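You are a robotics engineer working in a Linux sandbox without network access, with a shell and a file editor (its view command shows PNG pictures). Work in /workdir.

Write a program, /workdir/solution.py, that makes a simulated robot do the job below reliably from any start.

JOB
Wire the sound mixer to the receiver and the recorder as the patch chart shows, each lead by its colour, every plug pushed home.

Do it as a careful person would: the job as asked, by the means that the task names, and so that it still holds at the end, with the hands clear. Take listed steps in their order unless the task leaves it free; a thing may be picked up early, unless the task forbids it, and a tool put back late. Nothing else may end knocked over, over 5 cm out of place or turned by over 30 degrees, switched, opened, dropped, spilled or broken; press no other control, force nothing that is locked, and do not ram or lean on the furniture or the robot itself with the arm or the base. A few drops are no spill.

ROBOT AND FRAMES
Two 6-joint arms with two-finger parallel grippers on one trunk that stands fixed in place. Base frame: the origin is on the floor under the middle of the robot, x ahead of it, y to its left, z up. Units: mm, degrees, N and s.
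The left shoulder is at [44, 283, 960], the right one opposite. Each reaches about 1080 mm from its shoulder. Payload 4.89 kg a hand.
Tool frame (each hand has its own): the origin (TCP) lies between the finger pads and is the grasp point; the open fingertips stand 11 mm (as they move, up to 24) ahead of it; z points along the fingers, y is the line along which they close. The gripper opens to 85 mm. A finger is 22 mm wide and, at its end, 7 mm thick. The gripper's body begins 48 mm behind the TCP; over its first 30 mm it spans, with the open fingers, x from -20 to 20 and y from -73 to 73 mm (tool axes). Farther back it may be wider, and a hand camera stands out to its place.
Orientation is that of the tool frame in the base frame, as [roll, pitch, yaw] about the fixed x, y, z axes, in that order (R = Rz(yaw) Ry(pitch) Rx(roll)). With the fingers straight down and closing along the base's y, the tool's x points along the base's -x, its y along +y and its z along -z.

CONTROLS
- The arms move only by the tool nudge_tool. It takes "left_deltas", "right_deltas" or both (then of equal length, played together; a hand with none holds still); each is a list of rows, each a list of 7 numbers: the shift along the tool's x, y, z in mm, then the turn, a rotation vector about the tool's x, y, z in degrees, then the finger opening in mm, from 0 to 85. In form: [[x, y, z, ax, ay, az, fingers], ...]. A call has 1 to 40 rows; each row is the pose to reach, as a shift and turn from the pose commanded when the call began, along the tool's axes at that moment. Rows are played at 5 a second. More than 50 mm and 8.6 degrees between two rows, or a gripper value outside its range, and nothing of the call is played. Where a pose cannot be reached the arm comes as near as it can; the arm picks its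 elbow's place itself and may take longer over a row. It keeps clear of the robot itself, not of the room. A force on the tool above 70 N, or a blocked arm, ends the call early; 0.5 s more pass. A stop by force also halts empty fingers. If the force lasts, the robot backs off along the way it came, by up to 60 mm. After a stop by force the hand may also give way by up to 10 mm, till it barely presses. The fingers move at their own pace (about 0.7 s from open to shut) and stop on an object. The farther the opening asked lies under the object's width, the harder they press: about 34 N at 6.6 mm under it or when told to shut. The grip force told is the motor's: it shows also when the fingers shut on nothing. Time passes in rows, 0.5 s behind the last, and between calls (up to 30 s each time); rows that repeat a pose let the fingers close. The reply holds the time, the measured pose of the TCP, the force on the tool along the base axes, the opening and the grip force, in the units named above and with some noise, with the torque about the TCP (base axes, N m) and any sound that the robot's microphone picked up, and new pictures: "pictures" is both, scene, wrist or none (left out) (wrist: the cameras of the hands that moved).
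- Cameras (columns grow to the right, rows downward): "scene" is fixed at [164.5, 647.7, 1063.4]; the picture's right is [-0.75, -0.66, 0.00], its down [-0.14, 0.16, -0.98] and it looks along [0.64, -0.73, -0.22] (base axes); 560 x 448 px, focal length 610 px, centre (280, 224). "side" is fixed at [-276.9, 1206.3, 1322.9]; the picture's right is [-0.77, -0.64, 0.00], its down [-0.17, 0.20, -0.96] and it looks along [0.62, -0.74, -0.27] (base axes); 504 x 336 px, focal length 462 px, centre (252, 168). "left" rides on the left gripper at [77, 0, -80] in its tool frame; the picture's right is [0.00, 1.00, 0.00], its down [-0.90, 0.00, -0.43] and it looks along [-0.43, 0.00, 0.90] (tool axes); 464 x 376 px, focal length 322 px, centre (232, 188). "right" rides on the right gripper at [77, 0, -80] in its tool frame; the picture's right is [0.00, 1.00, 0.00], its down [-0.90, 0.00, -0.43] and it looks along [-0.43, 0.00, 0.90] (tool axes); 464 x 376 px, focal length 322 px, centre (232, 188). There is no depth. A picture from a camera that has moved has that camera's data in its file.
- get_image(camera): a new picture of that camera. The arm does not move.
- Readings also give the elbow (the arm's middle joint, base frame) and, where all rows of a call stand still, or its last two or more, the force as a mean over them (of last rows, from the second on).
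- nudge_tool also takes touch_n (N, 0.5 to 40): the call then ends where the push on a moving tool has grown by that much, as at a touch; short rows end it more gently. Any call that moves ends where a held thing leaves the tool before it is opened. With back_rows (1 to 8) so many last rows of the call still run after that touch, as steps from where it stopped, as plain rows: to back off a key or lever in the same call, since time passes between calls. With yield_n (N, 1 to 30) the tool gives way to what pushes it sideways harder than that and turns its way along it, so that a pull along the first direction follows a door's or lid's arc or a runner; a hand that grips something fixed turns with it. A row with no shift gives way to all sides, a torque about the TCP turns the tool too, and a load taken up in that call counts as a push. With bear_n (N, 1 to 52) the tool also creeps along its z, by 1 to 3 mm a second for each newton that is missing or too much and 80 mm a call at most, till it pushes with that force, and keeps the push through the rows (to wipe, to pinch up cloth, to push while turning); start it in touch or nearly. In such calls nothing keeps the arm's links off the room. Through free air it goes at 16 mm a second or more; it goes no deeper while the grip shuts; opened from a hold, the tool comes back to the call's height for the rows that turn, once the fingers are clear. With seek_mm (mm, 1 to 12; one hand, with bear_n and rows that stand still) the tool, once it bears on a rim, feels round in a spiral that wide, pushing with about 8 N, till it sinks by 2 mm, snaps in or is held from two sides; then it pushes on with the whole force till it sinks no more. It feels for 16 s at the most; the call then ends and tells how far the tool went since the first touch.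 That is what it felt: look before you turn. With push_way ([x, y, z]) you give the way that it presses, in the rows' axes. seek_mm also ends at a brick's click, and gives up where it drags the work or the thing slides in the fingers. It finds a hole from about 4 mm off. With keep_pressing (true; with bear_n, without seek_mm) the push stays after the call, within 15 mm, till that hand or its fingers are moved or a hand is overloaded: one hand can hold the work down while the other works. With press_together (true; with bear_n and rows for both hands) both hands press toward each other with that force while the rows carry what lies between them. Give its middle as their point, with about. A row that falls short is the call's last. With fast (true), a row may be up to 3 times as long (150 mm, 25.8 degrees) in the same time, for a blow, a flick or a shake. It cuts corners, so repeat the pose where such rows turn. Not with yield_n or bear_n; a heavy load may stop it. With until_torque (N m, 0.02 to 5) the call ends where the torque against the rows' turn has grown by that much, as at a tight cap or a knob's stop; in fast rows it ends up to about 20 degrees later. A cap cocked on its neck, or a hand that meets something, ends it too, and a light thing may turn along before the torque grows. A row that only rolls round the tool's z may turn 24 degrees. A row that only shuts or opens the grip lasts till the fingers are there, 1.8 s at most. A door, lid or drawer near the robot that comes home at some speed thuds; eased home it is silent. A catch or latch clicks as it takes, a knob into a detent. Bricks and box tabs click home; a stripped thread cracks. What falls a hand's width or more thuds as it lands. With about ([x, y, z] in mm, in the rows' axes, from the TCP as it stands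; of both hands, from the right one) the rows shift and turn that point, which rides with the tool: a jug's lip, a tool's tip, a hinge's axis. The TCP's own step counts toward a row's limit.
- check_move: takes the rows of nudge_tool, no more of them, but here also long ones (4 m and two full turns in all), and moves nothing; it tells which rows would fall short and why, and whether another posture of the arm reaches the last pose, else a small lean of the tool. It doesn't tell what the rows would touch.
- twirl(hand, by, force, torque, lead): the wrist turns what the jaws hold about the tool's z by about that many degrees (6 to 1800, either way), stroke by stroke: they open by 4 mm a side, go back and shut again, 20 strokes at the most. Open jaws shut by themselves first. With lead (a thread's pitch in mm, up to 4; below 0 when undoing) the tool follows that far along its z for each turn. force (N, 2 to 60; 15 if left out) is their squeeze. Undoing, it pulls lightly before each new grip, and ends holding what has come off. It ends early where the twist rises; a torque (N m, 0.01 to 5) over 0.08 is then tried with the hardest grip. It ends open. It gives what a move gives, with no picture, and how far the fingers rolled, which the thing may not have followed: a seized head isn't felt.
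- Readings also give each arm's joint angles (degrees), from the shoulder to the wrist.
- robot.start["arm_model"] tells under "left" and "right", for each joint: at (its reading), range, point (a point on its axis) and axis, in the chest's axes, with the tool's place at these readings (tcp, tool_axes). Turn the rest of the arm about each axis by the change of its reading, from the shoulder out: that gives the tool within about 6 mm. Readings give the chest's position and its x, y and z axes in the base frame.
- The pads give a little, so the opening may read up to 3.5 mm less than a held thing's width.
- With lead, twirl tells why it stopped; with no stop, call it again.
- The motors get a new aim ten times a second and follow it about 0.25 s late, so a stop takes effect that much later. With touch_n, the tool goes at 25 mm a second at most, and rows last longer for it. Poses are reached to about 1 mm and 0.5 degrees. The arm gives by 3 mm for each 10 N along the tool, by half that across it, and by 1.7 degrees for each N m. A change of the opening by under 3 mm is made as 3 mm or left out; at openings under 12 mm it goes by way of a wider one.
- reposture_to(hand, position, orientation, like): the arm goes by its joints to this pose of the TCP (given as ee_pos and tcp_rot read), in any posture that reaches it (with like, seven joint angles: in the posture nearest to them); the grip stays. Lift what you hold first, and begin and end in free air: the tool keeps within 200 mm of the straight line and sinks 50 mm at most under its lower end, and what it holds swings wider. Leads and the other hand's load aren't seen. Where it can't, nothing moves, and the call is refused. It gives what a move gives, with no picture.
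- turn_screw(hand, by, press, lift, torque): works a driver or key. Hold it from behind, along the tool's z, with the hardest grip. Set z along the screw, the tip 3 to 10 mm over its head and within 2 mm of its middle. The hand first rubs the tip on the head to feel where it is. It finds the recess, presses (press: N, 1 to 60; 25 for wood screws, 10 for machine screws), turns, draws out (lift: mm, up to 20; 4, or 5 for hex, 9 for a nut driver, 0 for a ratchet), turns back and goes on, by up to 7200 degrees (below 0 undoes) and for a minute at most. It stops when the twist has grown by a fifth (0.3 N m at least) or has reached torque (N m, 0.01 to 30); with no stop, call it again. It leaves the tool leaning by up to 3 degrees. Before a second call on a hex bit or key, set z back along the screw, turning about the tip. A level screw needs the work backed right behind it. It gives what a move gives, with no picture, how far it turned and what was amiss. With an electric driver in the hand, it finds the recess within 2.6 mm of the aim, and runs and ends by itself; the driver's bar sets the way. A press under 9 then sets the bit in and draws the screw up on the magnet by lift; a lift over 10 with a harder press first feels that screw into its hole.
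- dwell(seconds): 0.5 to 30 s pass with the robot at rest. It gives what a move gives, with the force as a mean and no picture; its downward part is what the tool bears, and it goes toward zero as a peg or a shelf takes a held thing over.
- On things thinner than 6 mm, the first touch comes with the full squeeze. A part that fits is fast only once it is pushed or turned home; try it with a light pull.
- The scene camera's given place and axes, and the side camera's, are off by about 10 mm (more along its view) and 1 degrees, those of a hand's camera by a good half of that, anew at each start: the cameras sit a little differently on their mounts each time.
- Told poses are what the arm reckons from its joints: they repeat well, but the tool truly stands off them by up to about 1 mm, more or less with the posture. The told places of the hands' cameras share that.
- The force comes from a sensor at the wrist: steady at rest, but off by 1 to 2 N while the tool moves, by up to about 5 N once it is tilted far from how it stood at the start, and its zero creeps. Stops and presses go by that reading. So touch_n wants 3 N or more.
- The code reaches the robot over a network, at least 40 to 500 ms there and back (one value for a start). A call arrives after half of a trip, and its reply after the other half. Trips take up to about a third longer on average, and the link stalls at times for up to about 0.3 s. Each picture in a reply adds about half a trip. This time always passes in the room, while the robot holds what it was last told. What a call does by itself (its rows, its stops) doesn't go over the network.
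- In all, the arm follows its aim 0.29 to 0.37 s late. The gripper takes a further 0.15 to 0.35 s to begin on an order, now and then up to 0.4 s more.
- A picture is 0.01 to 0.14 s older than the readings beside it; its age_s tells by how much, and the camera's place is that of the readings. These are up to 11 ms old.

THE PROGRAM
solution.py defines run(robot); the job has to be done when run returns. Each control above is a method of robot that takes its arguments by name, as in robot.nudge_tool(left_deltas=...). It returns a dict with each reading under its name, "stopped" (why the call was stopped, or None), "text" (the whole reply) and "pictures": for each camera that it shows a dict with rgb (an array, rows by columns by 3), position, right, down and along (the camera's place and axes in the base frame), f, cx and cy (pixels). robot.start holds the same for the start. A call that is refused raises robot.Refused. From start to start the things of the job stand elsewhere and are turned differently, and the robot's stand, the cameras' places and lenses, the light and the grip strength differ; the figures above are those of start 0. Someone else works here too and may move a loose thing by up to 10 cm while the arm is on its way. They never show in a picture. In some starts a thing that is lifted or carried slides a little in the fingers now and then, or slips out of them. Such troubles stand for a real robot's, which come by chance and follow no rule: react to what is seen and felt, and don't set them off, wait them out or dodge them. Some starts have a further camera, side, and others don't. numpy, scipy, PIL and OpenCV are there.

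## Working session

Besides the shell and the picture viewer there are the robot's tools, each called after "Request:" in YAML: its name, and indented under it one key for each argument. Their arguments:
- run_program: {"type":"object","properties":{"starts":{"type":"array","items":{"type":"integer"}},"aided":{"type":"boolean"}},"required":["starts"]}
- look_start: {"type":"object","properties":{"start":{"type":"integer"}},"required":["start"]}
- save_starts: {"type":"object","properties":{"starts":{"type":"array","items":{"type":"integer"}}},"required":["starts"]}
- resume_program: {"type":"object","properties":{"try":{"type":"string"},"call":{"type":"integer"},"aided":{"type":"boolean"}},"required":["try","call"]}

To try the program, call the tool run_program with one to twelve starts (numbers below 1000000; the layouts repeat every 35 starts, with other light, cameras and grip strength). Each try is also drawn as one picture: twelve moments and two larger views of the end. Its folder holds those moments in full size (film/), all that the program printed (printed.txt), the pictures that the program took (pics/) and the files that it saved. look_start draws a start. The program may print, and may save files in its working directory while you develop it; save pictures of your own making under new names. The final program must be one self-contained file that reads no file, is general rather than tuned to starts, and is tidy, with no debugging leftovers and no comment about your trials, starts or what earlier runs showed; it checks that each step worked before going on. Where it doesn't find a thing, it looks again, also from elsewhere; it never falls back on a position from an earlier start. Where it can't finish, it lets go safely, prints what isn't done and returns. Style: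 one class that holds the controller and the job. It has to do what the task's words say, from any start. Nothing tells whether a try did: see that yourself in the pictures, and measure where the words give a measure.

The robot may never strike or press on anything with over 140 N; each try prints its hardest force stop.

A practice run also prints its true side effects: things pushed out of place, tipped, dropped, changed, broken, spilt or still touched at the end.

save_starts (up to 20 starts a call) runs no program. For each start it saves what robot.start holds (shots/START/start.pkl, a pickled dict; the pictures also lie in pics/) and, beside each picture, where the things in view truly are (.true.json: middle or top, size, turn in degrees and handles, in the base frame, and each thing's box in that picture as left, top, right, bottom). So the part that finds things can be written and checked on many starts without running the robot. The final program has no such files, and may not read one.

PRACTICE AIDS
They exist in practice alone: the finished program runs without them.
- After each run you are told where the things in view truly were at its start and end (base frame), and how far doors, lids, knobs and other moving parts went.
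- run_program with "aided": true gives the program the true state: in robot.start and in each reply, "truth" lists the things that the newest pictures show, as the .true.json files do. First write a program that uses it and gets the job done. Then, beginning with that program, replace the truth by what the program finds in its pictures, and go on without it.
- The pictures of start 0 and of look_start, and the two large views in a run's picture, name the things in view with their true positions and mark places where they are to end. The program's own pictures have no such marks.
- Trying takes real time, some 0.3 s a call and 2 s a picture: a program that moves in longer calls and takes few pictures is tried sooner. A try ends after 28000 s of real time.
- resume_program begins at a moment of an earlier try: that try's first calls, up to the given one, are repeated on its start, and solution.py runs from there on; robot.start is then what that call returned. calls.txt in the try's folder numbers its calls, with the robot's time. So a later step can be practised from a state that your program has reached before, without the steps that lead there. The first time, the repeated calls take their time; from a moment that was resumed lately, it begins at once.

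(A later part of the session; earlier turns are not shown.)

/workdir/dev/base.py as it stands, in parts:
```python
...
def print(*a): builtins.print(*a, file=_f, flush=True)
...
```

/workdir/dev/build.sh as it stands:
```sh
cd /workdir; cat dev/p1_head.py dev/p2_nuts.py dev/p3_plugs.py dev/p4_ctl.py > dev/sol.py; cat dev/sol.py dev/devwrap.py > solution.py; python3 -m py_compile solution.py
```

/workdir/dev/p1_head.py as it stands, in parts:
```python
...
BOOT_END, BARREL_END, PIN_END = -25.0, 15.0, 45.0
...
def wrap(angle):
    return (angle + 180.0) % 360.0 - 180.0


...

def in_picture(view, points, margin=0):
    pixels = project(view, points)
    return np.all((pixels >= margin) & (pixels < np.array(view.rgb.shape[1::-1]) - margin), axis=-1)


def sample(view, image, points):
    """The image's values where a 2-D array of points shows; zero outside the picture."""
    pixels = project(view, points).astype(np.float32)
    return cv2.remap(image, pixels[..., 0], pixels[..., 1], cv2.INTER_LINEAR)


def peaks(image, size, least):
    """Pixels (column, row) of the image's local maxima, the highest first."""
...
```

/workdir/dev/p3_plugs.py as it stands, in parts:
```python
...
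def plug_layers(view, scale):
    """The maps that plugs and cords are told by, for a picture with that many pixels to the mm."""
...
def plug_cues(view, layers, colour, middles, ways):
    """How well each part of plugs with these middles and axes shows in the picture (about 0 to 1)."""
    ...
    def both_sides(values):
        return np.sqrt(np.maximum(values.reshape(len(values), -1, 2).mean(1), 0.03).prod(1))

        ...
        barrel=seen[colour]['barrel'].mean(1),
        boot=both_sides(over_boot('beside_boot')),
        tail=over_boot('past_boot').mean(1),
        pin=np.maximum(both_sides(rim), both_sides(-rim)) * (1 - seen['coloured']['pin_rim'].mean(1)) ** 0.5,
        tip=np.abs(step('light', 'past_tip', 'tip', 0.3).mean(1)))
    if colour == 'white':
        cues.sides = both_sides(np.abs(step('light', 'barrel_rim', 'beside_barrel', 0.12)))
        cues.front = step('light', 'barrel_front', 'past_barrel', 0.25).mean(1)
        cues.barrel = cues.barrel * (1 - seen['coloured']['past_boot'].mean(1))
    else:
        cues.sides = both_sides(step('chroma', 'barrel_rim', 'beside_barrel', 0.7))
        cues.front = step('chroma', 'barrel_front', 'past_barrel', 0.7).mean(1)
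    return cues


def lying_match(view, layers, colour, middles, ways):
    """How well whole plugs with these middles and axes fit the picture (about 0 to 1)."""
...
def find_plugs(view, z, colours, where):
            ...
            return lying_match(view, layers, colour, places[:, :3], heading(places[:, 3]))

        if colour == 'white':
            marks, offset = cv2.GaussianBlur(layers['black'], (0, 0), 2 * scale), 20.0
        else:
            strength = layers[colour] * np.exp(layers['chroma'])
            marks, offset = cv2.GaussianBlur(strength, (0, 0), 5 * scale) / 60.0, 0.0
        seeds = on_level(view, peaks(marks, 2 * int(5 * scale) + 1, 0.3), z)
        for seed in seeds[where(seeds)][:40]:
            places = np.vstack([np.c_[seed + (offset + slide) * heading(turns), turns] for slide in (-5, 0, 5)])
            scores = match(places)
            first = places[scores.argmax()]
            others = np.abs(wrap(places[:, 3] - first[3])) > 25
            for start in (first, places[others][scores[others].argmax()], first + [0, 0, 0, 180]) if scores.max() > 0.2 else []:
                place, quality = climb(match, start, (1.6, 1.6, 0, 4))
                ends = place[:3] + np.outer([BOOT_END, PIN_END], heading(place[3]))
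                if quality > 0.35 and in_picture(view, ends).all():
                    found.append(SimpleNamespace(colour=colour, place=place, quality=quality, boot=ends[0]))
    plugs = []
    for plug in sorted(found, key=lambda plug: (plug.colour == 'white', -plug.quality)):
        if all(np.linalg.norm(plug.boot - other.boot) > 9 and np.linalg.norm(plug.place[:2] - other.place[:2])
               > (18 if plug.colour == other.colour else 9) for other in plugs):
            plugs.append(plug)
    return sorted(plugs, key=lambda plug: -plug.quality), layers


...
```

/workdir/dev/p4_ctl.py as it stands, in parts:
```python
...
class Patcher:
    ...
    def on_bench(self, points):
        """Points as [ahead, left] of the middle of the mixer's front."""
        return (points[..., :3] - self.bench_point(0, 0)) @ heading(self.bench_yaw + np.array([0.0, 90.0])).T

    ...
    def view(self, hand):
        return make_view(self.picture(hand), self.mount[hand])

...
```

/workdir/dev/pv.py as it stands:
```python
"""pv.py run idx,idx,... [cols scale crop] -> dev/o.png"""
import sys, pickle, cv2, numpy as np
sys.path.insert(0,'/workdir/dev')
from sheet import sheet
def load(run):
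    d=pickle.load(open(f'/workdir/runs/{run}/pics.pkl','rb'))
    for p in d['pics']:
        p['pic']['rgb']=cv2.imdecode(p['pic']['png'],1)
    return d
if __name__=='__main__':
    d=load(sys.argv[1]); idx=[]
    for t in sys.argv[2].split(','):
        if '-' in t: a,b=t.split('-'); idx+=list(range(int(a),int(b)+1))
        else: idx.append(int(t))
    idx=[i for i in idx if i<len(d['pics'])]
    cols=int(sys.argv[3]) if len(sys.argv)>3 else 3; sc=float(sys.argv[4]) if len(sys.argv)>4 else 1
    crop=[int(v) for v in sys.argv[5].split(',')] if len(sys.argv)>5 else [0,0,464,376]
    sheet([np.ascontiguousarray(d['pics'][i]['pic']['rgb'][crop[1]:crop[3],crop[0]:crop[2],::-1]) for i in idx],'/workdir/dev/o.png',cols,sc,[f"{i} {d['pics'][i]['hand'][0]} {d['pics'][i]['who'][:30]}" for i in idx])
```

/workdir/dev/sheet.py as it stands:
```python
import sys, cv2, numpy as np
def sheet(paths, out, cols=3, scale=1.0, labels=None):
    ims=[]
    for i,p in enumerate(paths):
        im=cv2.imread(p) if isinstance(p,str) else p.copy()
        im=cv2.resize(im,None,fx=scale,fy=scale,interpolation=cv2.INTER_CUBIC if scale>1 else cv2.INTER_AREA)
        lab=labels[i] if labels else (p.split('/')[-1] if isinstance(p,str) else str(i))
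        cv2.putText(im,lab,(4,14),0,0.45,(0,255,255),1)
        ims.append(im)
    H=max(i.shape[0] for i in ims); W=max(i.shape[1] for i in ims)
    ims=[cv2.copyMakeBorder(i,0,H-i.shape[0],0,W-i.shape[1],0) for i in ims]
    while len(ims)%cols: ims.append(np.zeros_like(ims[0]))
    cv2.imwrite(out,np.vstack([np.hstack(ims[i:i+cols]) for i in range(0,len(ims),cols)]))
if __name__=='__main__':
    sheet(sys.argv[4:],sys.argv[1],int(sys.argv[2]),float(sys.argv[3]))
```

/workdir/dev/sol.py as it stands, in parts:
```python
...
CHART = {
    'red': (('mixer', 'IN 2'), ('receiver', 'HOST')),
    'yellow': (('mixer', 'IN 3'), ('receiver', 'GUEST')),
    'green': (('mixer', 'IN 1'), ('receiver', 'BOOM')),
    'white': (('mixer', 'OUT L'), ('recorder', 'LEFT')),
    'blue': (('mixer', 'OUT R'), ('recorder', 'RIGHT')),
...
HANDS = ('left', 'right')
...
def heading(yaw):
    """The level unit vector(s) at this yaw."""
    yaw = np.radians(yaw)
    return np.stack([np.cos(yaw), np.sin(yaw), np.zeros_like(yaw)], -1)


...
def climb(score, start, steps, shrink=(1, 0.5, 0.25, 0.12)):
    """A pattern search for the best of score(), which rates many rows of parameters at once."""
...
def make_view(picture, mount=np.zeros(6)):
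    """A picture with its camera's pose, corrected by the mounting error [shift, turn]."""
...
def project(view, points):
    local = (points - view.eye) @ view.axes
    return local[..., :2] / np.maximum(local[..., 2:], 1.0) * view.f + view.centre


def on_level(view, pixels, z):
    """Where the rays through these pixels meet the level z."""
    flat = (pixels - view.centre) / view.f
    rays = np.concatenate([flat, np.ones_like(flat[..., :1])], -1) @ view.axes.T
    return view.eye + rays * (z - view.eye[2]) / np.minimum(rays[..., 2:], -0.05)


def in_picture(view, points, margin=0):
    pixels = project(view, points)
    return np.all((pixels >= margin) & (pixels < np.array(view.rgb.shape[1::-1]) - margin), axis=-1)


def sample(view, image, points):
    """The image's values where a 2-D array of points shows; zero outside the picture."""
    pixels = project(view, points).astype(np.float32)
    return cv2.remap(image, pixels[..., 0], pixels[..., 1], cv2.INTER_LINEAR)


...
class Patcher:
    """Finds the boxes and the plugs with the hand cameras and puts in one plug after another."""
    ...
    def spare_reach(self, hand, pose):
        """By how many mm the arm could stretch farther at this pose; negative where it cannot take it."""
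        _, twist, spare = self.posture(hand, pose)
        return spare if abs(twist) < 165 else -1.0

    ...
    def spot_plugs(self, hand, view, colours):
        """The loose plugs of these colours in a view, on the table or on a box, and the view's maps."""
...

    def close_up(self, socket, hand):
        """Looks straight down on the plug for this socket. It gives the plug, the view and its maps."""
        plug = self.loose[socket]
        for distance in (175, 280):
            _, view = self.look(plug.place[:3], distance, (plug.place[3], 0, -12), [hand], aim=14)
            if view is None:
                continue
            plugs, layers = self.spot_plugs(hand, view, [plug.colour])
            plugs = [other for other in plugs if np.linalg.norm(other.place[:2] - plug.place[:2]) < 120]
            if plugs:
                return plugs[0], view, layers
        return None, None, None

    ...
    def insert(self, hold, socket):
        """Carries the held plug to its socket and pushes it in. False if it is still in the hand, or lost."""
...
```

```bash
cd /workdir; python3 dev/lg.py 009_start14 | cut -c1-330; grep -l "left the tool" runs/*/log.txt; grep -h "left the tool" runs/*/log.txt | cut -c1-150
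```

```text
@22 p9 calibration right 35 [-10 -0 3.7 -0.6 -0.4 0.2 780 859.8 10.5 0.1 860.1 -229.5 0.1] [0.1 0.2 0.4] | see13:r765/-108/272(0.84),y674/-101/268(0.82),g834/-203/270(0.7)
@45 p20 calibration left 41 [-5.4 2.8 -2.5 -0.7 0 -0 780.5 859.7 9.3 0 859.7 259.3 0 ] [0.2 0.3 0.6] | see21:r755/339/90(0.84),y680/345/88(0.8),b728/235/97(0.8),g829/242/89(0.74),w666/127/109(0.74),w954/531/-4(0.58),w881/472/60(0.54) | see22:b751/-205/278(0.86),g836/-201/271(0.75),r765/-104/272(0.74),w737/-302/272(0.66),w896/-41
@53 p23 RIGHT [750.8 -207 746.7 276.5] r r0 t0 c0.0 landed -0.5 closed24 0.6 | see25:w733/-309/274(0.57)
@72 p25 LEFT [732.9 -308.9 746.7 273.5] r r0 t0 c0.0 landed -0.5 closed26 -0.1 <STOP@83> | see27:w713/-424/268(0.71),w646/-429/268(0.51) | see28:w713/-424/270(0.53) | see29:w713/-423/268(0.81),w876/-566/325(0.55)
@95 p29 LEFT [712.7 -423.1 746.7 268.5] r r0 t0 c0.0 landed -0.4 closed30 0.8 | see31:g828/242/92(0.87)
@114 p31 BOOM [828.2 242.3 747.2 92 ] l r-20 t0 c20.0 landed -0.1 closed32 0.0 | see33:r755/338/88(0.82)
@133 p33 HOST [754.8 337.5 747.2 88 ] l r0 t0 c0.0 landed -0.8 closed34 0.4 | see35:y679/346/90(0.87)
@152 p35 GUEST [679.3 345.5 747.2 89.5] l r0 t0 c0.0 landed -0.7 closed36 -1.0 | see37: | see38: | see39:b739/-151/69(0.72) | see40:b739/-147/68(0.82)
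@182 p40 OUT R [739.4 -147.4 746.7 67.5] r r0 t0 c0.0 landed -0.6 closed41 -1.7 h0.0 box42[859.6 10.4 0.1] 0.74 h-0.3 entered 12.1 pushed T 21.0 | see44:w688/96/84(0.79),w736/74/201(0.52) | see45:w687/95/84(0.71) | see46:w688/94/82(0.55) | see47:w720/-342/263(0.71) | see48:w951/532/-4(0.54),w880/474/60(0.53) | see49:w720/-342/26
@250 p59 OUT L [685.7 94.7 746.7 89.5] r r0 t0 c1.8 landed 3.9 closed60 5.0 | see61:g809/84/276(0.85)
@265 p61 IN 1 [808.7 84.5 747.2 276.5] l r5 t0 c8.4 landed -0.4 closed62 0.2 h0.4 box63[860.2 8.9 0.3] 0.77 h0.4 entered 12.0 pushed T 23.2 | see65:r758/59/270(0.82)
@289 p65 IN 2 [758.1 58.7 747.2 269.5] l r0 t0 c0.8 landed -0.9 closed66 -0.1 h0.2 box67[860.2 9.3 0.1] 0.94 h0.2 entered 12.0 pushed T 21.9 | see69: | see70:y700/63/265(0.89) | see71:y699/62/264(0.82)
@319 p71 IN 3 [699.4 62.1 747.2 263.5] l r0 t0 c0.0 landed 12.4 closed72 0.0 | see73:y700/63/266(0.79)
@332 p73 IN 3 [699.8 62.6 747.2 266.5] l r0 t0 c0.0 landed 12.2 closed74 0.4 | see75:w724/-343/262(0.77)
@346 p75 LEFT [724.5 -342.7 746.7 262 ] r r0 t0 c0.0 landed -0.5 closed76 None | see77:w722/-357/264(0.53),w629/-424/216(0.51) | see78:w720/-355/260(0.82),w872/-501/320(0.56)
@363 p78 LEFT [720.5 -355.2 746.7 259.5] r r0 t0 c0.0 landed -0.5 closed79 0.2 h0.2 box80[859.9 -229.5 0.1] 0.9 h0.2 entered 12.0 pushed T 22.1 | see82: | see83: | see84:b769/-376/254(0.74) | see85:b768/-380/252(0.86)
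@394 p85 RIGHT [768.4 -379.7 746.7 252.5] r r0 t0 c0.0 landed -0.8 closed86 0.8 h0.0 box87[860.4 -229.2 -0.2] 0.88 h-0.1 entered 12.1 pushed T 22.0 | see89: | see90:g781/467/76(0.84) | see91:g781/467/74(0.8)
@425 p91 BOOM [781.1 467.3 747.2 74.5] l r0 t0 c0.0 landed -0.7 closed92 -0.1 h0.4 box93[859.4 259.3 0.1] 0.92 h0.2 entered 12.0 pushed T 22.3 | see95:y708/504/98(0.82)
@449 p95 GUEST [707.9 504 747.2 98.5] l r0 t0 c0.0 landed -0.7 closed96 -0.1 h0.0 box97[860.2 258.9 0.4] 0.92 h-0.3 entered 11.4 pushed T 22.7 | see99: | see100: | see101:r751/417/82(0.78) | see102:r752/418/80(0.82)
@481 p102 HOST [751.6 418.3 747.2 80.5] l r0 t0 c0.0 landed -0.4 closed103 0.2 h0.0 box104[860.6 259.3 -0 ] 0.91 h-0.3 entered 12.0 pushed T 22.5 | see106:w676/130/98(0.83),w771/189/44(0.51) | see107:w676/128/98(0.6)
@511 p107 OUT L [675.5 128.1 747.2 98 ] l r0 t0 c2.4 landed 3.0 closed108 0.4 h0.4 box109[860.7 9.3 0.1] 0.88 h-0.3 entered 11.5 pushed T 22.7 | see111:y705/-19/290(0.86) | see112:y705/-18/290(0.89)
@540 p112 IN 3 [704.8 -18.1 746.7 290 ] r r0 t0 c0.0 landed -0.7 closed113 0.0 h0.2 box114[860.4 10.5 -0.1] 0.88 h0.0 entered 12.1 pushed F 18.3 pushed F 0.7 pull 10.5 box116[861.2 10.5 0.1] 0.9
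@565 p116 gaps {OUT R: -0.4, IN 1: -0.6, IN 2: -0.4, IN 3: 5.0, OUT L: 1.1} box117[860.6 259.3 0.1] 0.97
@574 p117 gaps {GUEST: -0.4, BOOM: 0.0, HOST: -0.6} box118[861.2 -229.3 -0 ] 0.97
@577 p118 gaps {LEFT: -0.6, RIGHT: -0.6} box119[860.9 10.3 0 ] 0.96 box120[860.8 10.3 0.1] 0.97
@581 p120 gaps {OUT R: -0.8, IN 1: -0.6, IN 2: -0.6, IN 3: 3.3, OUT L: -0.6} box121[861.2 259.3 0.2] 0.97
@584 p121 gaps {GUEST: -0.4, BOOM: 0.0, HOST: -0.6} box122[861 -229.3 0 ] 0.97
@587 p122 gaps {LEFT: -0.8, RIGHT: -1.0}
@588 p122 END filled 10 failures {HOST: 1, IN 3: 2, OUT L: 2, LEFT: 1, OUT R: 1, RIGHT: 1} real 909
runs/008_start13/log.txt
runs/008_start3/log.txt
runs/008_start5/log.txt
runs/009_start14/log.txt
runs/009_start16/log.txt
105 211.3 r insert<wire [ 561.8 -420.7  860.4   -1.6   -0.3   21.8] F [ 0.3 -1.   0. ] w 0.0 STOP stopped in row 10 (right hand): the held thing left 
148 288.2 r pick<wire [ 668.4 -386.9  842.6   40.4   -0.1   -0.1] F [ 0.  -0.7 -0.9] w 0.0 STOP stopped in row 2 (right hand): the held thing left the
245 469.4 l view<pick<wire [673.5 250.  839.4  71.8  -0.   -0.2] F [-0.6  0.1 -0.2] w 0.0 STOP stopped in row 1 (left hand): the held thing left the t
405 742.7 r pick<wire [783.5 -15.1 822.4  59.9   0.2  19.7] F [1.1 1.5 0.1] w 13.6 STOP stopped in row 1 (right hand): the held thing left the tool; t
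83 164.1 r lay_down<draw<comb [ 709.3 -485.1  823.9  -90.2    0.2   -0.5] F [-0.5  0.  -0.4] w 0.0 STOP stopped in row 5 (right hand): the held thing 
559 1093.3 l lay_down<connect<wire [766.9  67.7 835.9 -15.1   5.4   0.6] F [-0.3 -0.4 -0.2] w 0.0 STOP stopped in row 8 (left hand): the held thing le
```

```bash
cd /workdir; cat > dev/t4.py <<'E'
import sys,pickle; sys.path.insert(0,'/workdir/dev')
from sol import *
class R: pass
r=R(); r.start=pickle.load(open('/workdir/shots/0/start.pkl','rb'))
p=Patcher(r); print(p.arms['left'])
for z in (1100,1200,1250):
  for x in (690,750):
    for y in (0,150,300,450,600):
      print(z,x,y,[[round(p.spare_reach('left',np.array([x,y,z,yaw,0,t],float))) for t in (0,20,40)] for yaw in (90,45,0,-45,-90)])
E
python3 dev/t4.py
```

```text
namespace(base=array([ 60. , 420.1, 960. ]), aside=np.float64(-133.96289193621922), tool=np.float64(242.037622865924), wrist=np.float64(100.02748975699889), length=np.float64(816.9839199688236))
1100 690 0 [[57, 11, -30], [57, 79, 103], [57, 135, 206], [57, 147, 232], [57, 107, 157]]
1100 690 150 [[119, 89, 62], [119, 157, 196], [119, 205, 285], [119, 204, 287], [119, 153, 187]]
1100 690 300 [[156, 145, 136], [156, 211, 265], [156, 247, 334], [156, 231, 307], [156, 170, 183]]
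1100 690 450 [[165, 175, 187], [165, 235, 303], [165, 257, 347], [165, 224, 286], [165, 157, 148]]
1100 690 600 [[144, 174, 206], [144, 227, 304], [144, 232, 319], [144, 186, 229], [144, 117, 90]]
1100 750 0 [[12, -31, -70], [12, 38, 64], [12, 92, 163], [12, 102, 184], [12, 59, 107]]
1100 750 150 [[71, 43, 18], [71, 112, 152], [71, 158, 237], [71, 155, 236], [71, 103, 135]]
1100 750 300 [[106, 96, 88], [106, 162, 216], [106, 198, 283], [106, 181, 255], [106, 119, 132]]
1100 750 450 [[115, 124, 135], [115, 185, 251], [115, 207, 294], [115, 175, 237], [115, 108, 101]]
1100 750 600 [[95, 123, 152], [95, 176, 251], [95, 184, 270], [95, 140, 186], [95, 70, 46]]
1200 690 0 [[2, -42, -78], [2, 25, 54], [2, 80, 156], [2, 91, 179], [2, 51, 104]]
1200 690 150 [[59, 31, 9], [59, 98, 142], [59, 144, 228], [59, 142, 229], [59, 92, 129]]
1200 690 300 [[93, 84, 80], [93, 148, 207], [93, 182, 272], [93, 166, 244], [93, 106, 122]]
1200 690 450 [[101, 112, 129], [101, 171, 243], [101, 191, 283], [101, 159, 222], [101, 94, 89]]
1200 690 600 [[82, 113, 149], [82, 164, 245], [82, 169, 258], [82, 123, 168], [82, 56, 34]]
1200 750 0 [[-40, -81, -116], [-40, -13, 18], [-40, 40, 116], [-40, 49, 135], [-40, 7, 57]]
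1200 750 150 [[15, -11, -32], [15, 56, 101], [15, 101, 185], [15, 98, 182], [15, 46, 81]]
1200 750 300 [[47, 39, 36], [47, 104, 162], [47, 138, 226], [47, 120, 197], [47, 60, 76]]
1200 750 450 [[55, 66, 81], [55, 125, 196], [55, 146, 237], [55, 114, 179], [55, 49, 45]]
1200 750 600 [[37, 66, 99], [37, 118, 197], [37, 125, 213], [37, 81, 129], [37, 13, -8]]
1250 690 0 [[-29, -71, -106], [-29, -5, 25], [-29, 49, 126], [-29, 60, 149], [-29, 20, 74]]
1250 690 150 [[26, -1, -21], [26, 65, 111], [26, 110, 195], [26, 108, 195], [26, 59, 96]]
1250 690 300 [[58, 50, 49], [58, 114, 174], [58, 147, 238], [58, 130, 208], [58, 72, 88]]
1250 690 450 [[66, 78, 97], [66, 136, 209], [66, 154, 247], [66, 123, 186], [66, 59, 55]]
1250 690 600 [[48, 80, 117], [48, 129, 211], [48, 133, 223], [48, 89, 134], [48, 23, 2]]
1250 750 0 [[-70, -109, -142], [-70, -42, -9], [-70, 10, 88], [-70, 19, 107], [-70, -23, 29]]
1250 750 150 [[-17, -41, -60], [-17, 25, 72], [-17, 69, 154], [-17, 66, 151], [-17, 15, 51]]
1250 750 300 [[14, 7, 6], [14, 71, 132], [14, 104, 194], [14, 87, 165], [14, 28, 44]]
1250 750 450 [[22, 33, 51], [22, 92, 164], [22, 112, 203], [22, 81, 146], [22, 16, 14]]
1250 750 600 [[5, 34, 70], [5, 85, 166], [5, 92, 181], [5, 49, 98], [5, -18, -38]]
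```

```bash
cd /workdir; python3 dev/lg.py 009_start14 549 574 | cut -c1-200; python3 dev/pv.py 009_start14 113-116,119,120 3 1
```

```text
549 1145.0 r pick<connect [701.8 -10.6 789.1 -70 0.1 0.3] F [0 0.1 -0.8] w 14.1 
550 1146.3 r pick<connect [699.1 -2.8 838.5 -69.9 0.1 0.3] F [0 0.2 -1.7] w 14.1 
551 1150.0 r insert<connect<wire [763.8 8.8 878.5 -0 -0.2 40.2] F [1.1 -1.3 -3 ] w 14.1 
552 1151.2 r view<insert<connect [763.7 8.8 878.4 -0.1 -0.1 40.2] F [0.8 -1.6 -2.2] w 14.1 PIC114 
 hold 0.2
 box mixer [860.4 10.5 -0.1] 0.88
553 1153.3 r insert<connect<wire [789.6 11.2 822.6 0.2 0.3 0.1] F [0.1 0.7 -1.1] w 14.1 
554 1155.3 r insert<connect<wire [800.9 10.7 796.7 0.2 0.2 0.2] F [-0.1 0.6 -0.5] w 14.1 
555 1156.4 r insert<connect<wire [806.8 10.1 797.5 -0.3 -0.2 0.5] F [0.2 0.6 -1.1] w 14.1 
556 1157.5 r view<insert<connect [806.8 10.2 797.5 -0.3 -0.2 0.5] F [-0.5 0.9 -0.9] w 14.1 PIC115 
 hold 0.0
557 1160.8 r insert<connect<wire [826.6 10.5 797.3 -0.2 -0.3 0.2] F [-4 -2.4 -0.2] w 14.1 
 entered 12.1
558 1164.8 r push_home<insert [844.9 10.3 796.5 -0.3 -0.3 -0.6] F [-1.7 -0.8 0.4] w 14.1 TOUCH 
 pushed False 18.3
559 1167.2 r push_home<insert [845.7 10.6 796.6 -0.5 -0.7 -1.5] F [-6.7 -3.6 2.1] w 14.1 TOUCH 
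 pushed False 0.7
560 1169.1 r insert<connect [843.8 10.4 796.6 -0.4 -0.5 -1 ] F [10.8 1.2 -0.4] w 14.1 
 pull 10.5
561 1171.4 r set_fingers<release<insert<connect [843.8 10.6 796.5 -0.4 -0.5 -1.1] F [-0.6 1.7 -0.5] w 22.4 
562 1172.5 r release<insert [838.7 10.5 830.3 -0.4 -0.8 -1.4] F [0.4 0.5 -1 ] w 22.4 
563 1173.7 r travel [838.3 11.4 865.5 -0.4 -0.8 -1.4] F [-0.5 0.7 -0.4] w 22.4 
564 1176.1 r travel<look [787.6 10.4 919.4 -0.1 0.4 27.9] F [0.7 -0.6 -1.1] w 84.8 
565 1177.2 r view<look<inspect [787.6 10.4 919.3 -0.1 0.4 27.9] F [0.5 -0.3 -1.2] w 84.8 PIC116 
 box mixer [861.2 10.5 0.1] 0.9
 gaps {(mixer, OUT R): -0.4, (mixer, IN 1): -0.6, (mixer, IN 2): -0.4, (mixer, IN 3): 5.0, (mixer, OUT L): 1.1}
566 1181.7 r park<travel [482.5 -572.9 1051.2 -20.2 -0.1 0.2] F [-0.2 1 -0.4] w 84.8 
567 1186.2 l travel<reseat [838.6 11 864.6 0.2 0 -0.2] F [0.4 0 0.1] w 21.6 
568 1188.0 l travel<reseat [840.1 10.3 844.2 0.2 -0.1 -0.1] F [1 -0.7 -0.4] w 21.6 
569 1190.9 l reseat<verify [838.5 9 806.7 0.1 0.1 0.2] F [-1.3 -1.5 1.6] w 22.1 TOUCH 
570 1192.4 l set_fingers<release<reseat<verify [839.2 9.6 806.9 0.1 0.1 0.2] F [-1.1 -1.8 2 ] w 22.1 
571 1193.7 l release<reseat [836.3 10.4 840.8 0.2 0.2 0.3] F [0.5 -0.7 -0.5] w 21.6 
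572 1194.8 l travel [835.7 10.7 866 0.2 0.2 0.3] F [0 -1.1 -0.4] w 21.6 
573 1197.1 l travel<look [788.8 259.9 918.7 -0.5 -0.2 28.1] F [0.3 -1.3 -0.7] w 85.1 
574 1198.2 l view<look<inspect [788.9 259.5 918.5 -0.3 -0.1 28 ] F [0.3 -1 -0.2] w 85.1 PIC117 
 box receiver [860.6 259.3 0.1] 0.97
 gaps {(receiver, GUEST): -0.4, (receiver, BOOM): 0.0, (receiver, HOST): -0.6}
```

View /workdir/dev/o.png

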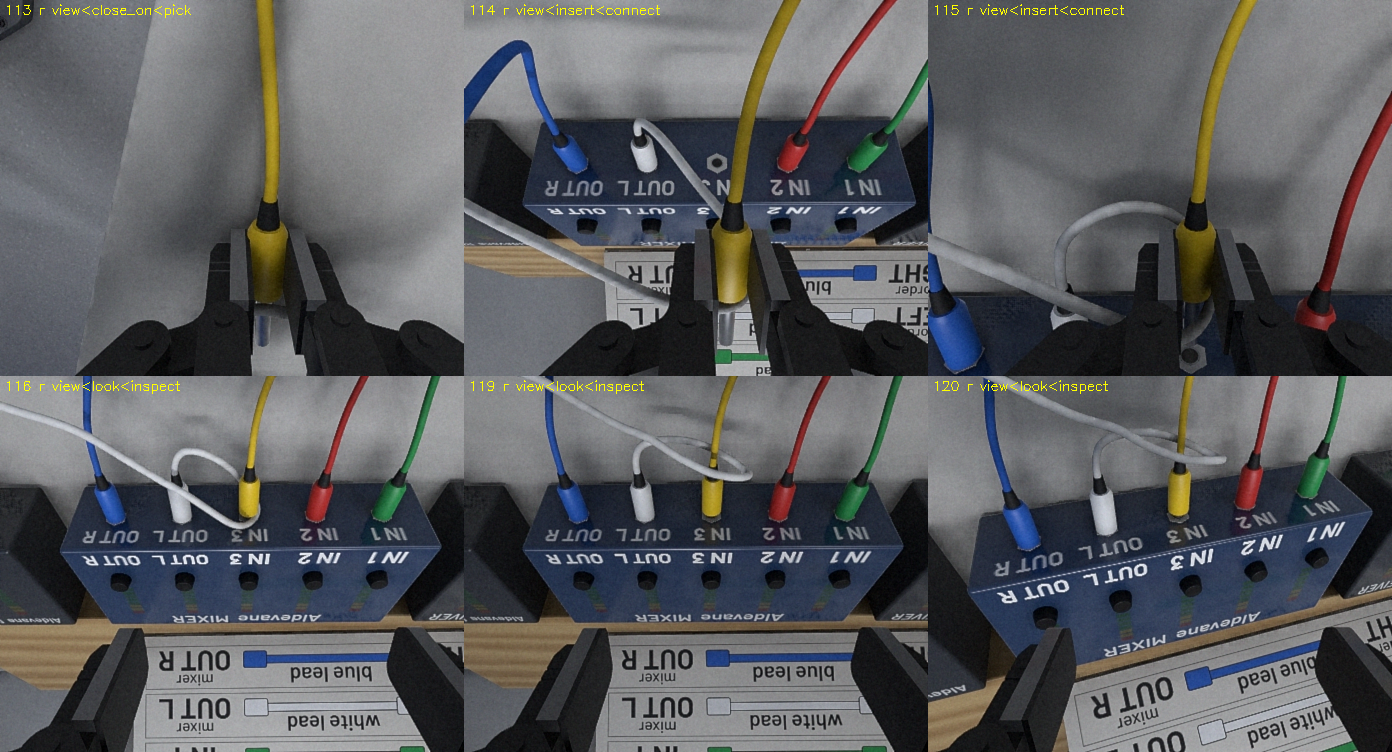

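```bash
cd /workdir; cat > dev/ev.py <<'E'
"""ev.py run,run,... : score the plug detector on survey / close-up pictures with truth"""
import sys,pickle,glob; sys.path.insert(0,'/workdir/dev')
import importlib, sol
from sol import *
from pv import load
from multiprocessing import Pool
class R: pass
def patcher(run,p):
    n=int(run.split('start')[1])%35
    r=R(); r.start=pickle.load(open(f'/workdir/shots/{n}/start.pkl','rb'))
    P=Patcher(r); P.boxes=p['boxes']; P.filled=p['filled']; P.table=dict.fromkeys(HANDS,p['table']); P.bench_yaw=float(np.median([b[2] for b in P.boxes.values()]))
    return P
def one(run):
    d=load(run); out=[]
    for i,p in enumerate(d['pics']):
        if not('survey' in p['who'] or 'close_up' in p['who']) or not p['truth']: continue
        P=patcher(run,p); v=make_view(p['pic'],p['mount']); notes=[]
        P.note=lambda *w: notes.append(w)
        P.spot_plugs(p['hand'],v,list(CHART))
        T=p['truth']; T=T['things'] if isinstance(T,dict) else T
        T=[t for t in T if t['name'].endswith('plug')]
        used=set()
        for col,place,q in notes[0][1]:
            place=np.array(place); c=place[:3]+9*heading(place[3]); best=None
            for k,t in enumerate(T):
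                if t['name'].startswith(col):
                    e=np.linalg.norm(np.array(t['centre'][:2])-c[:2])
                    if best is None or e<best[0]: best=(e,k)
            kind='FP' if best is None or best[0]>30 else 'TP' if best[0]<4.5 else 'OFF'
            if kind!='FP': used.add(best[1])
            out.append((run,i,p['who'].split('<')[2],col,kind,q,place,best and best[0]))
        for k,t in enumerate(T):
            c=np.array(t['centre'],float)
            if k not in used and c[2]<760:
                w=heading(t['yaw']+90.); ends=c+np.outer([-40,40],w)
                px=project(v,ends)
                if in_picture(v,ends,3).all() and not((px[:,1]>235)&((px[:,0]<115)|(px[:,0]>350))).any():
                    out.append((run,i,p['who'].split('<')[2],t['name'].split()[0],'MISS',0,np.r_[c,t['yaw']+90],0))
    return out
def crops(rows,name='/workdir/dev/o.png',cols=10):
    from sheet import sheet
    ims=[];lab=[];cache={}
    for run,i,who,col,kind,q,place,e in rows:
        if run not in cache: cache={run:load(run)}
        p=cache[run]['pics'][i]; v=make_view(p['pic'],p['mount'])
        s,t=np.mgrid[65:-75:-0.6,-40:40:0.6]
        im=sample(v,v.rgb,place[:3]+s[...,None]*heading(place[3])+t[...,None]*heading(place[3]-90.))[...,::-1].copy()
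        for ss in(-25,15,45): cv2.circle(im,(66,int((65-ss)/0.6)),1,(255,0,255),-1)
        ims.append(im); lab.append(f"{run.split('start')[1]}/{i} {col[0]}{kind[0]}{q:.2f}")
    sheet(ims,name,cols,1,lab)
if __name__=='__main__':
    runs=[r.split('/')[-1] for a in sys.argv[1].split(',') for r in sorted(glob.glob(f'/workdir/runs/{a}*'))]
    with Pool(2) as pool: rows=sum(pool.map(one,runs),[])
    pickle.dump(rows,open('/workdir/dev/ev.pkl','wb'))
    for white in(False,True):
      for who in('survey','close_up'):
        print('white' if white else 'colour',who)
        for kind in('TP','OFF','FP','MISS'):
            q=np.array([r[5] for r in rows if (r[3]=='white')==white and r[4]==kind and r[2].startswith(who)])
            print('  ',kind,len(q),np.histogram(q,[0,.4,.45,.5,.55,.6,.65,.7,.8,2])[0])
E
time python3 dev/ev.py 009
```

```text
colour survey
   TP 253 [  2   2   1   2   5   9  13  99 120]
   OFF 96 [ 3  1  3  5 16  8 14 38  8]
   FP 14 [5 3 5 1 0 0 0 0 0]
   MISS 13 [13  0  0  0  0  0  0  0  0]
colour close_up
   TP 259 [  0   3   3   1   3   7  12  49 181]
   OFF 42 [ 2  2  3  6 10  8  1  9  1]
   FP 12 [6 0 2 1 3 0 0 0 0]
   MISS 11 [11  0  0  0  0  0  0  0  0]
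white survey
   TP 52 [ 0  0  1  2  5 10  7 15 12]
   OFF 20 [5 2 2 2 3 2 0 2 2]
   FP 302 [132  97  44  24   5   0   0   0   0]
   MISS 5 [5 0 0 0 0 0 0 0 0]
white close_up
   TP 52 [ 1  1  3  3  5 11  4 12 12]
   OFF 20 [7 3 3 5 2 0 0 0 0]
   FP 695 [195 163 150 153  34   0   0   0   0]
   MISS 5 [5 0 0 0 0 0 0 0 0]
real	1m53.465s
user	3m24.928s
sys	0m3.084s
```

```bash
cd /workdir; python3 - <<'E'
import sys,pickle; sys.path.insert(0,'dev')
from ev import *
rows=pickle.load(open('dev/ev.pkl','rb'))
W=[r for r in rows if r[3]=='white']
fp=[r for r in W if r[4]=='FP' and r[5]>0.55][::3][:11]
tp=[r for r in W if r[4]=='TP' and r[5]<0.62][:22:2]
off=[r for r in W if r[4] in('OFF',) and r[5]>0.5][:6]+[r for r in W if r[4]=='MISS'][:5]
C=[r for r in rows if r[3]!='white']
c=[r for r in C if r[4]=='OFF' and r[2].startswith('close') and r[5]>0.55][::3][:11]
crops(fp+tp+off+c,cols=11)
print([round(r[7],1) for r in C if r[4]=='OFF' and r[5]>0.7])
E
```

```text
[np.float64(5.7), np.float64(5.0), np.float64(7.7), np.float64(5.1), np.float64(5.5), np.float64(5.1), np.float64(6.5), np.float64(5.0), np.float64(5.2), np.float64(9.6), np.float64(10.5), np.float64(8.4), np.float64(7.3), np.float64(7.0), np.float64(12.4), np.float64(15.6), np.float64(12.5), np.float64(15.6), np.float64(11.3), np.float64(15.2), np.float64(11.8), np.float64(9.6), np.float64(4.6), np.float64(5.3), np.float64(4.5), np.float64(4.7), np.float64(5.0), np.float64(4.8), np.float64(5.5), np.float64(5.2), np.float64(4.7), np.float64(5.4), np.float64(8.5), np.float64(7.1), np.float64(6.8), np.float64(7.1), np.float64(7.5), np.float64(10.2), np.float64(6.8), np.float64(10.1), np.float64(5.0), np.float64(5.3), np.float64(6.0), np.float64(4.6), np.float64(6.7), np.float64(5.1), np.float64(6.4), np.float64(5.5), np.float64(5.7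), np.float64(12.7), np.float64(5.4)]
```

View /workdir/dev/o.png

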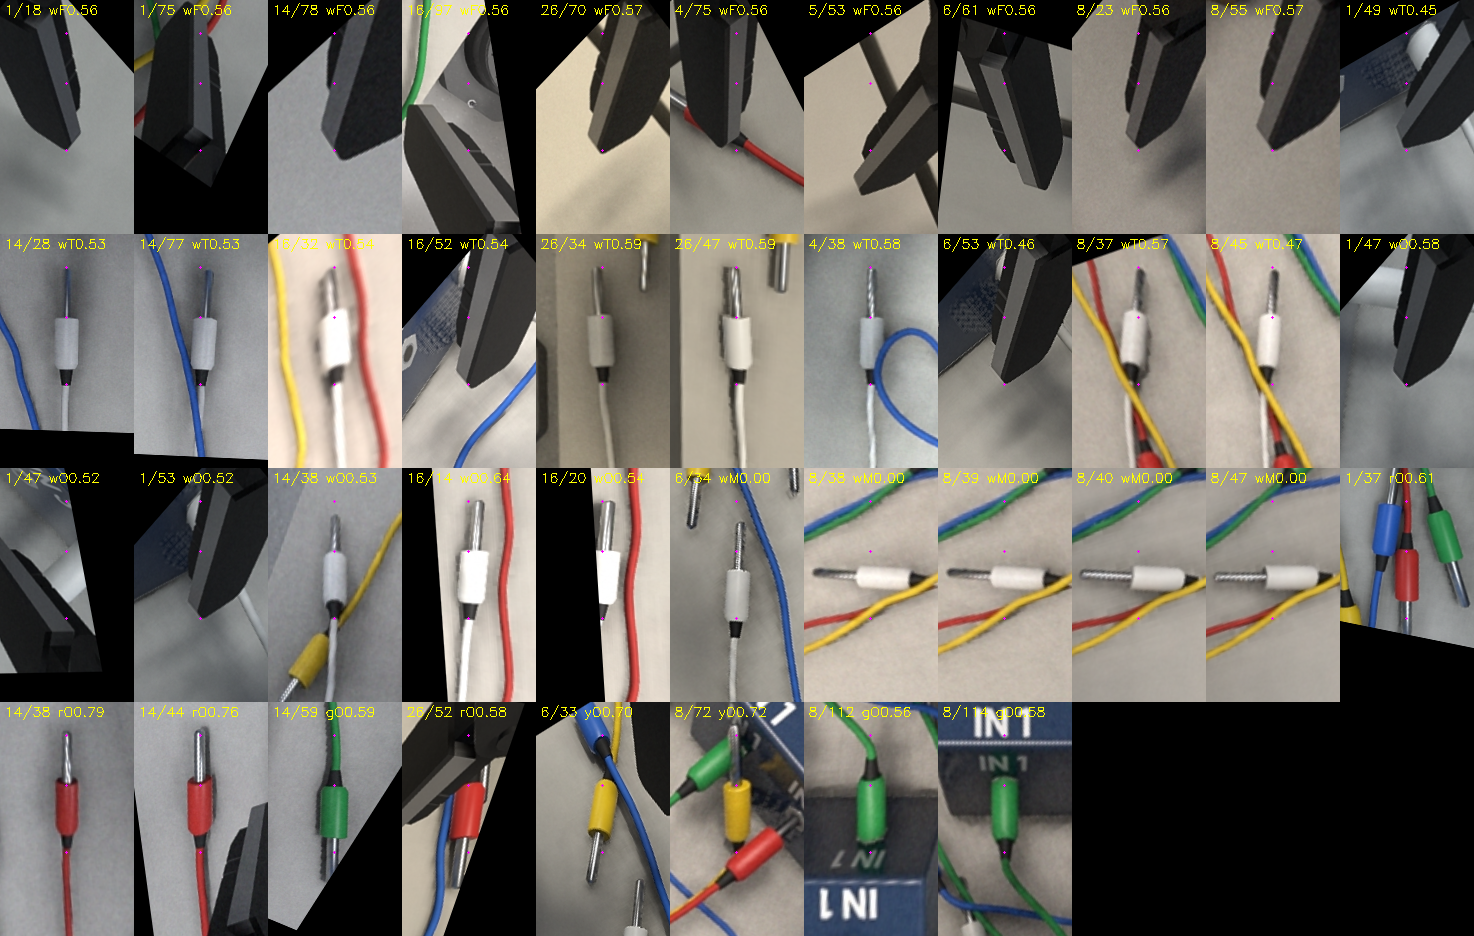

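```bash
cd /workdir; python3 - <<'E'
import re
s=open('dev/p1_head.py').read()
old=s[s.index('def in_picture'):s.index('def sample')]
new='''def in_picture(view, points, margin=0):
    pixels = project(view, points)
    return np.all((pixels >= margin) & (pixels < np.array(view.rgb.shape[1::-1]) - margin), axis=-1)


def in_sight(view, points):
    """True for points that a hand's camera shows and that its open fingers do not hide."""
    flat = (project(view, points) - view.centre) / view.f
    return in_picture(view, points) & ((np.abs(flat[..., 0]) < 0.32) | (flat[..., 1] < 0.13))


'''
s=s.replace(old,new); open('dev/p1_head.py','w').write(s)
s=open('dev/p3_plugs.py').read()
s=s.replace("cues.barrel = cues.barrel * (1 - seen['coloured']['past_boot'].mean(1))","cues.barrel = cues.barrel * (1.03 - both_sides(seen['coloured']['behind']))")
s=s.replace("for seed in seeds[where(seeds)][:40]:","for seed in seeds[where(seeds) & in_sight(view, seeds)][:40]:")
s=s.replace("""                ends = place[:3] + np.outer([BOOT_END, PIN_END], heading(place[3]))
                if quality > 0.35 and in_picture(view, ends).all():
                    found.append(SimpleNamespace(colour=colour, place=place, quality=quality, boot=ends[0]))""",
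"""                axis = place[:3] + np.outer([BOOT_END, -PIN_END, 0, PIN_END], heading(place[3]))
                if quality > 0.35 and in_sight(view, axis).all():
                    found.append(SimpleNamespace(colour=colour, place=np.r_[place[:3], wrap(place[3])],
                                                 quality=quality, boot=axis[0]))""")
open('dev/p3_plugs.py','w').write(s)
s=open('dev/ev.py').read()
s=s.replace("""ends=c+np.outer([-40,40],w)""","""ends=c+np.outer([-56,0,56],w)""").replace("in_picture(v,ends,3).all() and not((px[:,1]>235)&((px[:,0]<115)|(px[:,0]>350))).any()","in_sight(v,ends).all()").replace("w=heading(t['yaw']+90.)","w=heading(t['yaw']+90.)")
open('dev/ev.py','w').write(s)
E
grep -n "in_picture" dev/p*.py; bash dev/build.sh; python3 dev/ev.py 009; python3 - <<'E'
import sys,pickle; sys.path.insert(0,'/workdir/dev')
from ev import *
rows=pickle.load(open('/workdir/dev/ev.pkl','rb'))
W=[r for r in rows if r[3]=='white']
fp=sorted([r for r in W if r[4]=='FP'],key=lambda r:-r[5])[:11]
off=[r for r in W if r[4] in('OFF',) and r[5]>0.4][:6]+[r for r in W if r[4]=='MISS'][:5]
C=[r for r in rows if r[3]!='white']
c=[r for r in C if r[4]=='OFF' and r[7]>12][:11]+[r for r in C if r[4]=='FP' and r[5]>0.42][:5]+[r for r in C if r[4]=='MISS'][::2][:6]
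crops(fp+off+c,cols=11)
E
```

```text
dev/p1_head.py:117:def in_picture(view, points, margin=0):
dev/p1_head.py:125:    return in_picture(view, points) & ((np.abs(flat[..., 0]) < 0.32) | (flat[..., 1] < 0.13))
colour survey
   TP 233 [  2   2   0   2   3   8  10  93 113]
   OFF 70 [ 3  1  1  0  2  5 14 36  8]
   FP 8 [3 3 1 1 0 0 0 0 0]
   MISS 13 [13  0  0  0  0  0  0  0  0]
colour close_up
   TP 200 [  0   0   2   0   2   3   8  34 151]
   OFF 24 [2 1 0 6 5 4 0 5 1]
   FP 9 [4 0 2 1 2 0 0 0 0]
   MISS 9 [9 0 0 0 0 0 0 0 0]
white survey
   TP 52 [ 0  0  0  5  6  7 10 12 12]
   OFF 18 [2 3 1 2 2 2 1 3 2]
   FP 167 [87 62 17  0  0  1  0  0  0]
   MISS 2 [2 0 0 0 0 0 0 0 0]
white close_up
   TP 46 [ 0  1  2  1  5  9  6 12 10]
   OFF 4 [1 0 1 1 1 0 0 0 0]
   FP 104 [47 35 18  4  0  0  0  0  0]
   MISS 3 [3 0 0 0 0 0 0 0 0]
```

View /workdir/dev/o.png

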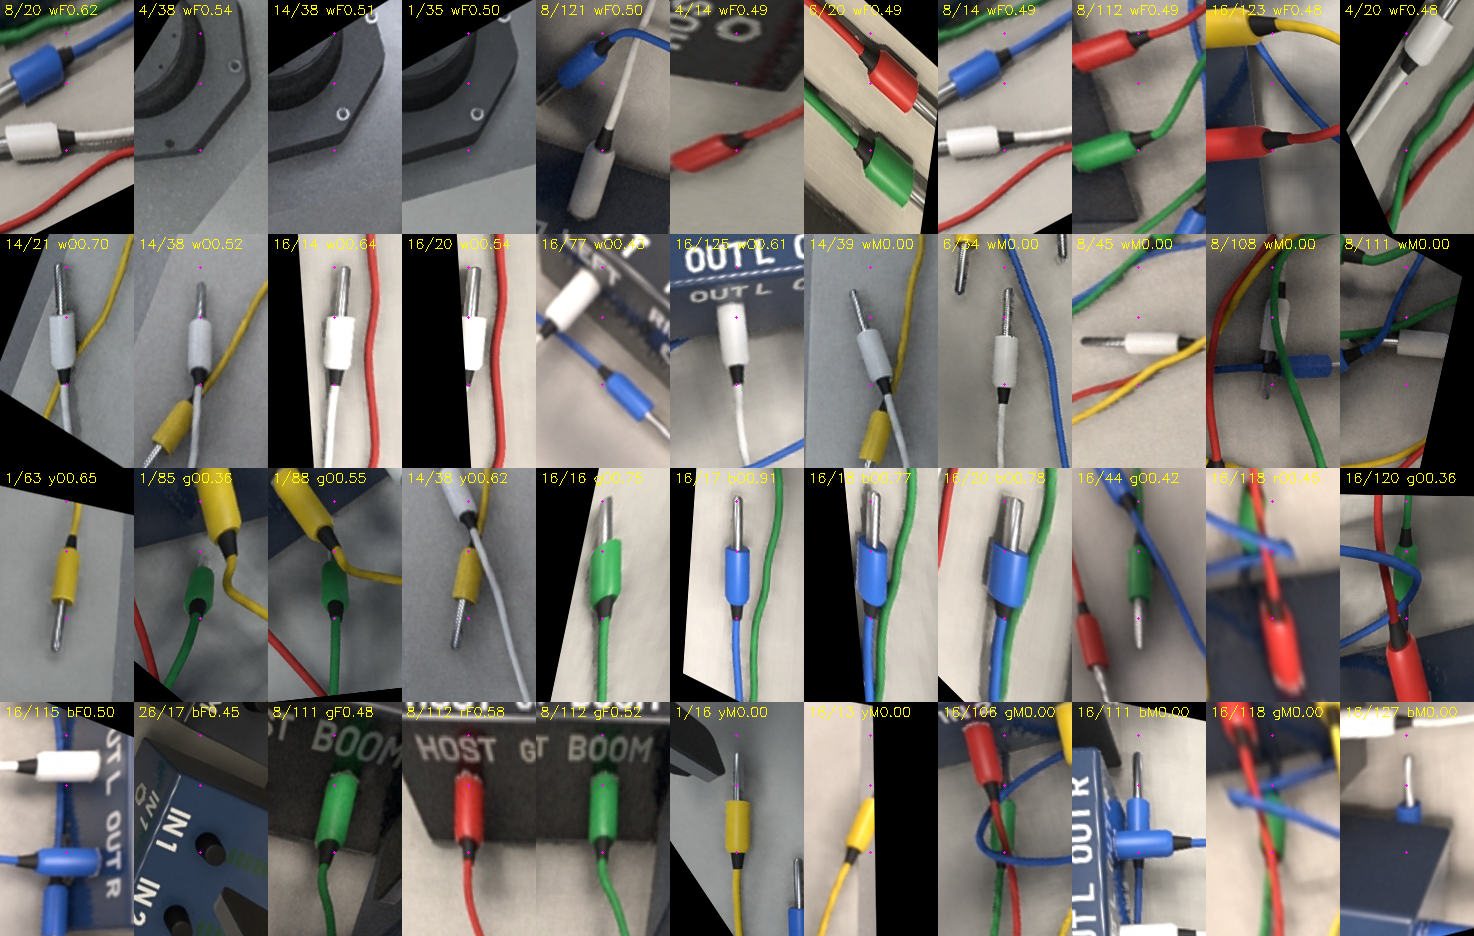

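```bash
cd /workdir; cat > dev/t5.py <<'E'
import sys,pickle; sys.path.insert(0,'/workdir/dev')
from ev import *
np.set_printoptions(precision=2,suppress=True,linewidth=200)
rows=pickle.load(open('/workdir/dev/ev.pkl','rb'))
W=[r for r in rows if r[3]=='white' and r[4] in('TP','FP','MISS')]
X=[];cache={}
for run,i,who,col,kind,q,place,e in W:
    if run not in cache: cache={run:load(run)}
    p=cache[run]['pics'][i]; v=make_view(p['pic'],p['mount']); z=p['table']+6.7
    scale=v.f/np.linalg.norm(on_level(v,v.centre,z)-v.eye); L=plug_layers(v,scale)
    if kind=='MISS':
        m=lambda P: lying_match(v,L,'white',P[:,:3],heading(P[:,3]))
        c=[climb(m,np.r_[place[:2]-9*heading(y)[:2],z,y],(1.6,1.6,0,4)) for y in(place[3],place[3]+180)]
        place,q=max(c,key=lambda t:t[1]); 
        marks=cv2.GaussianBlur(L['black'],(0,0),2*scale)
        print('MISS',run,i,q,'mark',sample(v,marks,(place[:3]-20*heading(place[3]))[None,None]),patcher(run,p).on_bench(place))
    c=plug_cues(v,L,'white',place[None,:3],heading(place[3])[None])
    X.append((kind,q,[float(getattr(c,k)[0]) for k in('barrel','boot','tail','pin','tip','sides','front')]))
pickle.dump(X,open('/workdir/dev/X.pkl','wb'))
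for kind in('TP','FP'):
    A=np.array([x[2] for x in X if x[0]==kind]); print(kind,len(A)); print(np.percentile(A,[2,10,50,90,98],axis=0))
print([ (round(x[1],2),np.round(x[2],2)) for x in X if x[0]=='MISS'])
E
python3 dev/t5.py
```

```text
MISS 009_start14 39 0.5131551027297974 mark [[0.82]] [-173.38   80.54]
MISS 009_start6 34 0.8543884754180908 mark [[0.89]] [-140.23  -57.56]
MISS 009_start8 45 0.17925624549388885 mark [[0.]] [-107.51  158.58]
MISS 009_start8 108 0.3569049537181854 mark [[0.6]] [-116.24  103.56]
MISS 009_start8 111 0.12199991941452026 mark [[0.]] [-135.95   69.4 ]
TP 98
[[ 0.88  0.56  0.77  0.1   0.11  0.44 -0.32]
 [ 0.92  0.68  0.81  0.25  0.23  0.78  0.27]
 [ 1.    0.81  0.9   0.58  0.66  0.97  0.84]
 [ 1.    0.88  0.95  0.83  0.91  0.99  0.96]
 [ 1.    0.9   0.95  0.91  1.    1.    0.98]]
FP 271
[[ 0.68  0.14  0.29  0.05  0.02  0.1  -0.1 ]
 [ 0.81  0.43  0.51  0.07  0.06  0.14 -0.02]
 [ 0.97  0.67  0.77  0.25  0.73  0.34  0.12]
 [ 1.    0.82  0.89  0.56  0.99  0.64  0.52]
 [ 1.    0.85  0.93  0.69  1.    0.87  0.83]]
[(0.51, array([0.99, 0.78, 0.88, 0.34, 0.02, 0.99, 0.52])), (0.85, array([1.  , 0.92, 0.96, 0.77, 0.6 , 0.99, 0.94])), (0.18, array([0.91, 0.13, 0.15, 0.06, 0.9 , 0.23, 0.18])), (0.36, array([0.72, 0.72, 0.83, 0.31, 0.51, 0.45, 0.25])), (0.12, array([0.84, 0.04, 0.06, 0.1 , 0.66, 0.35, 0.82]))]
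```

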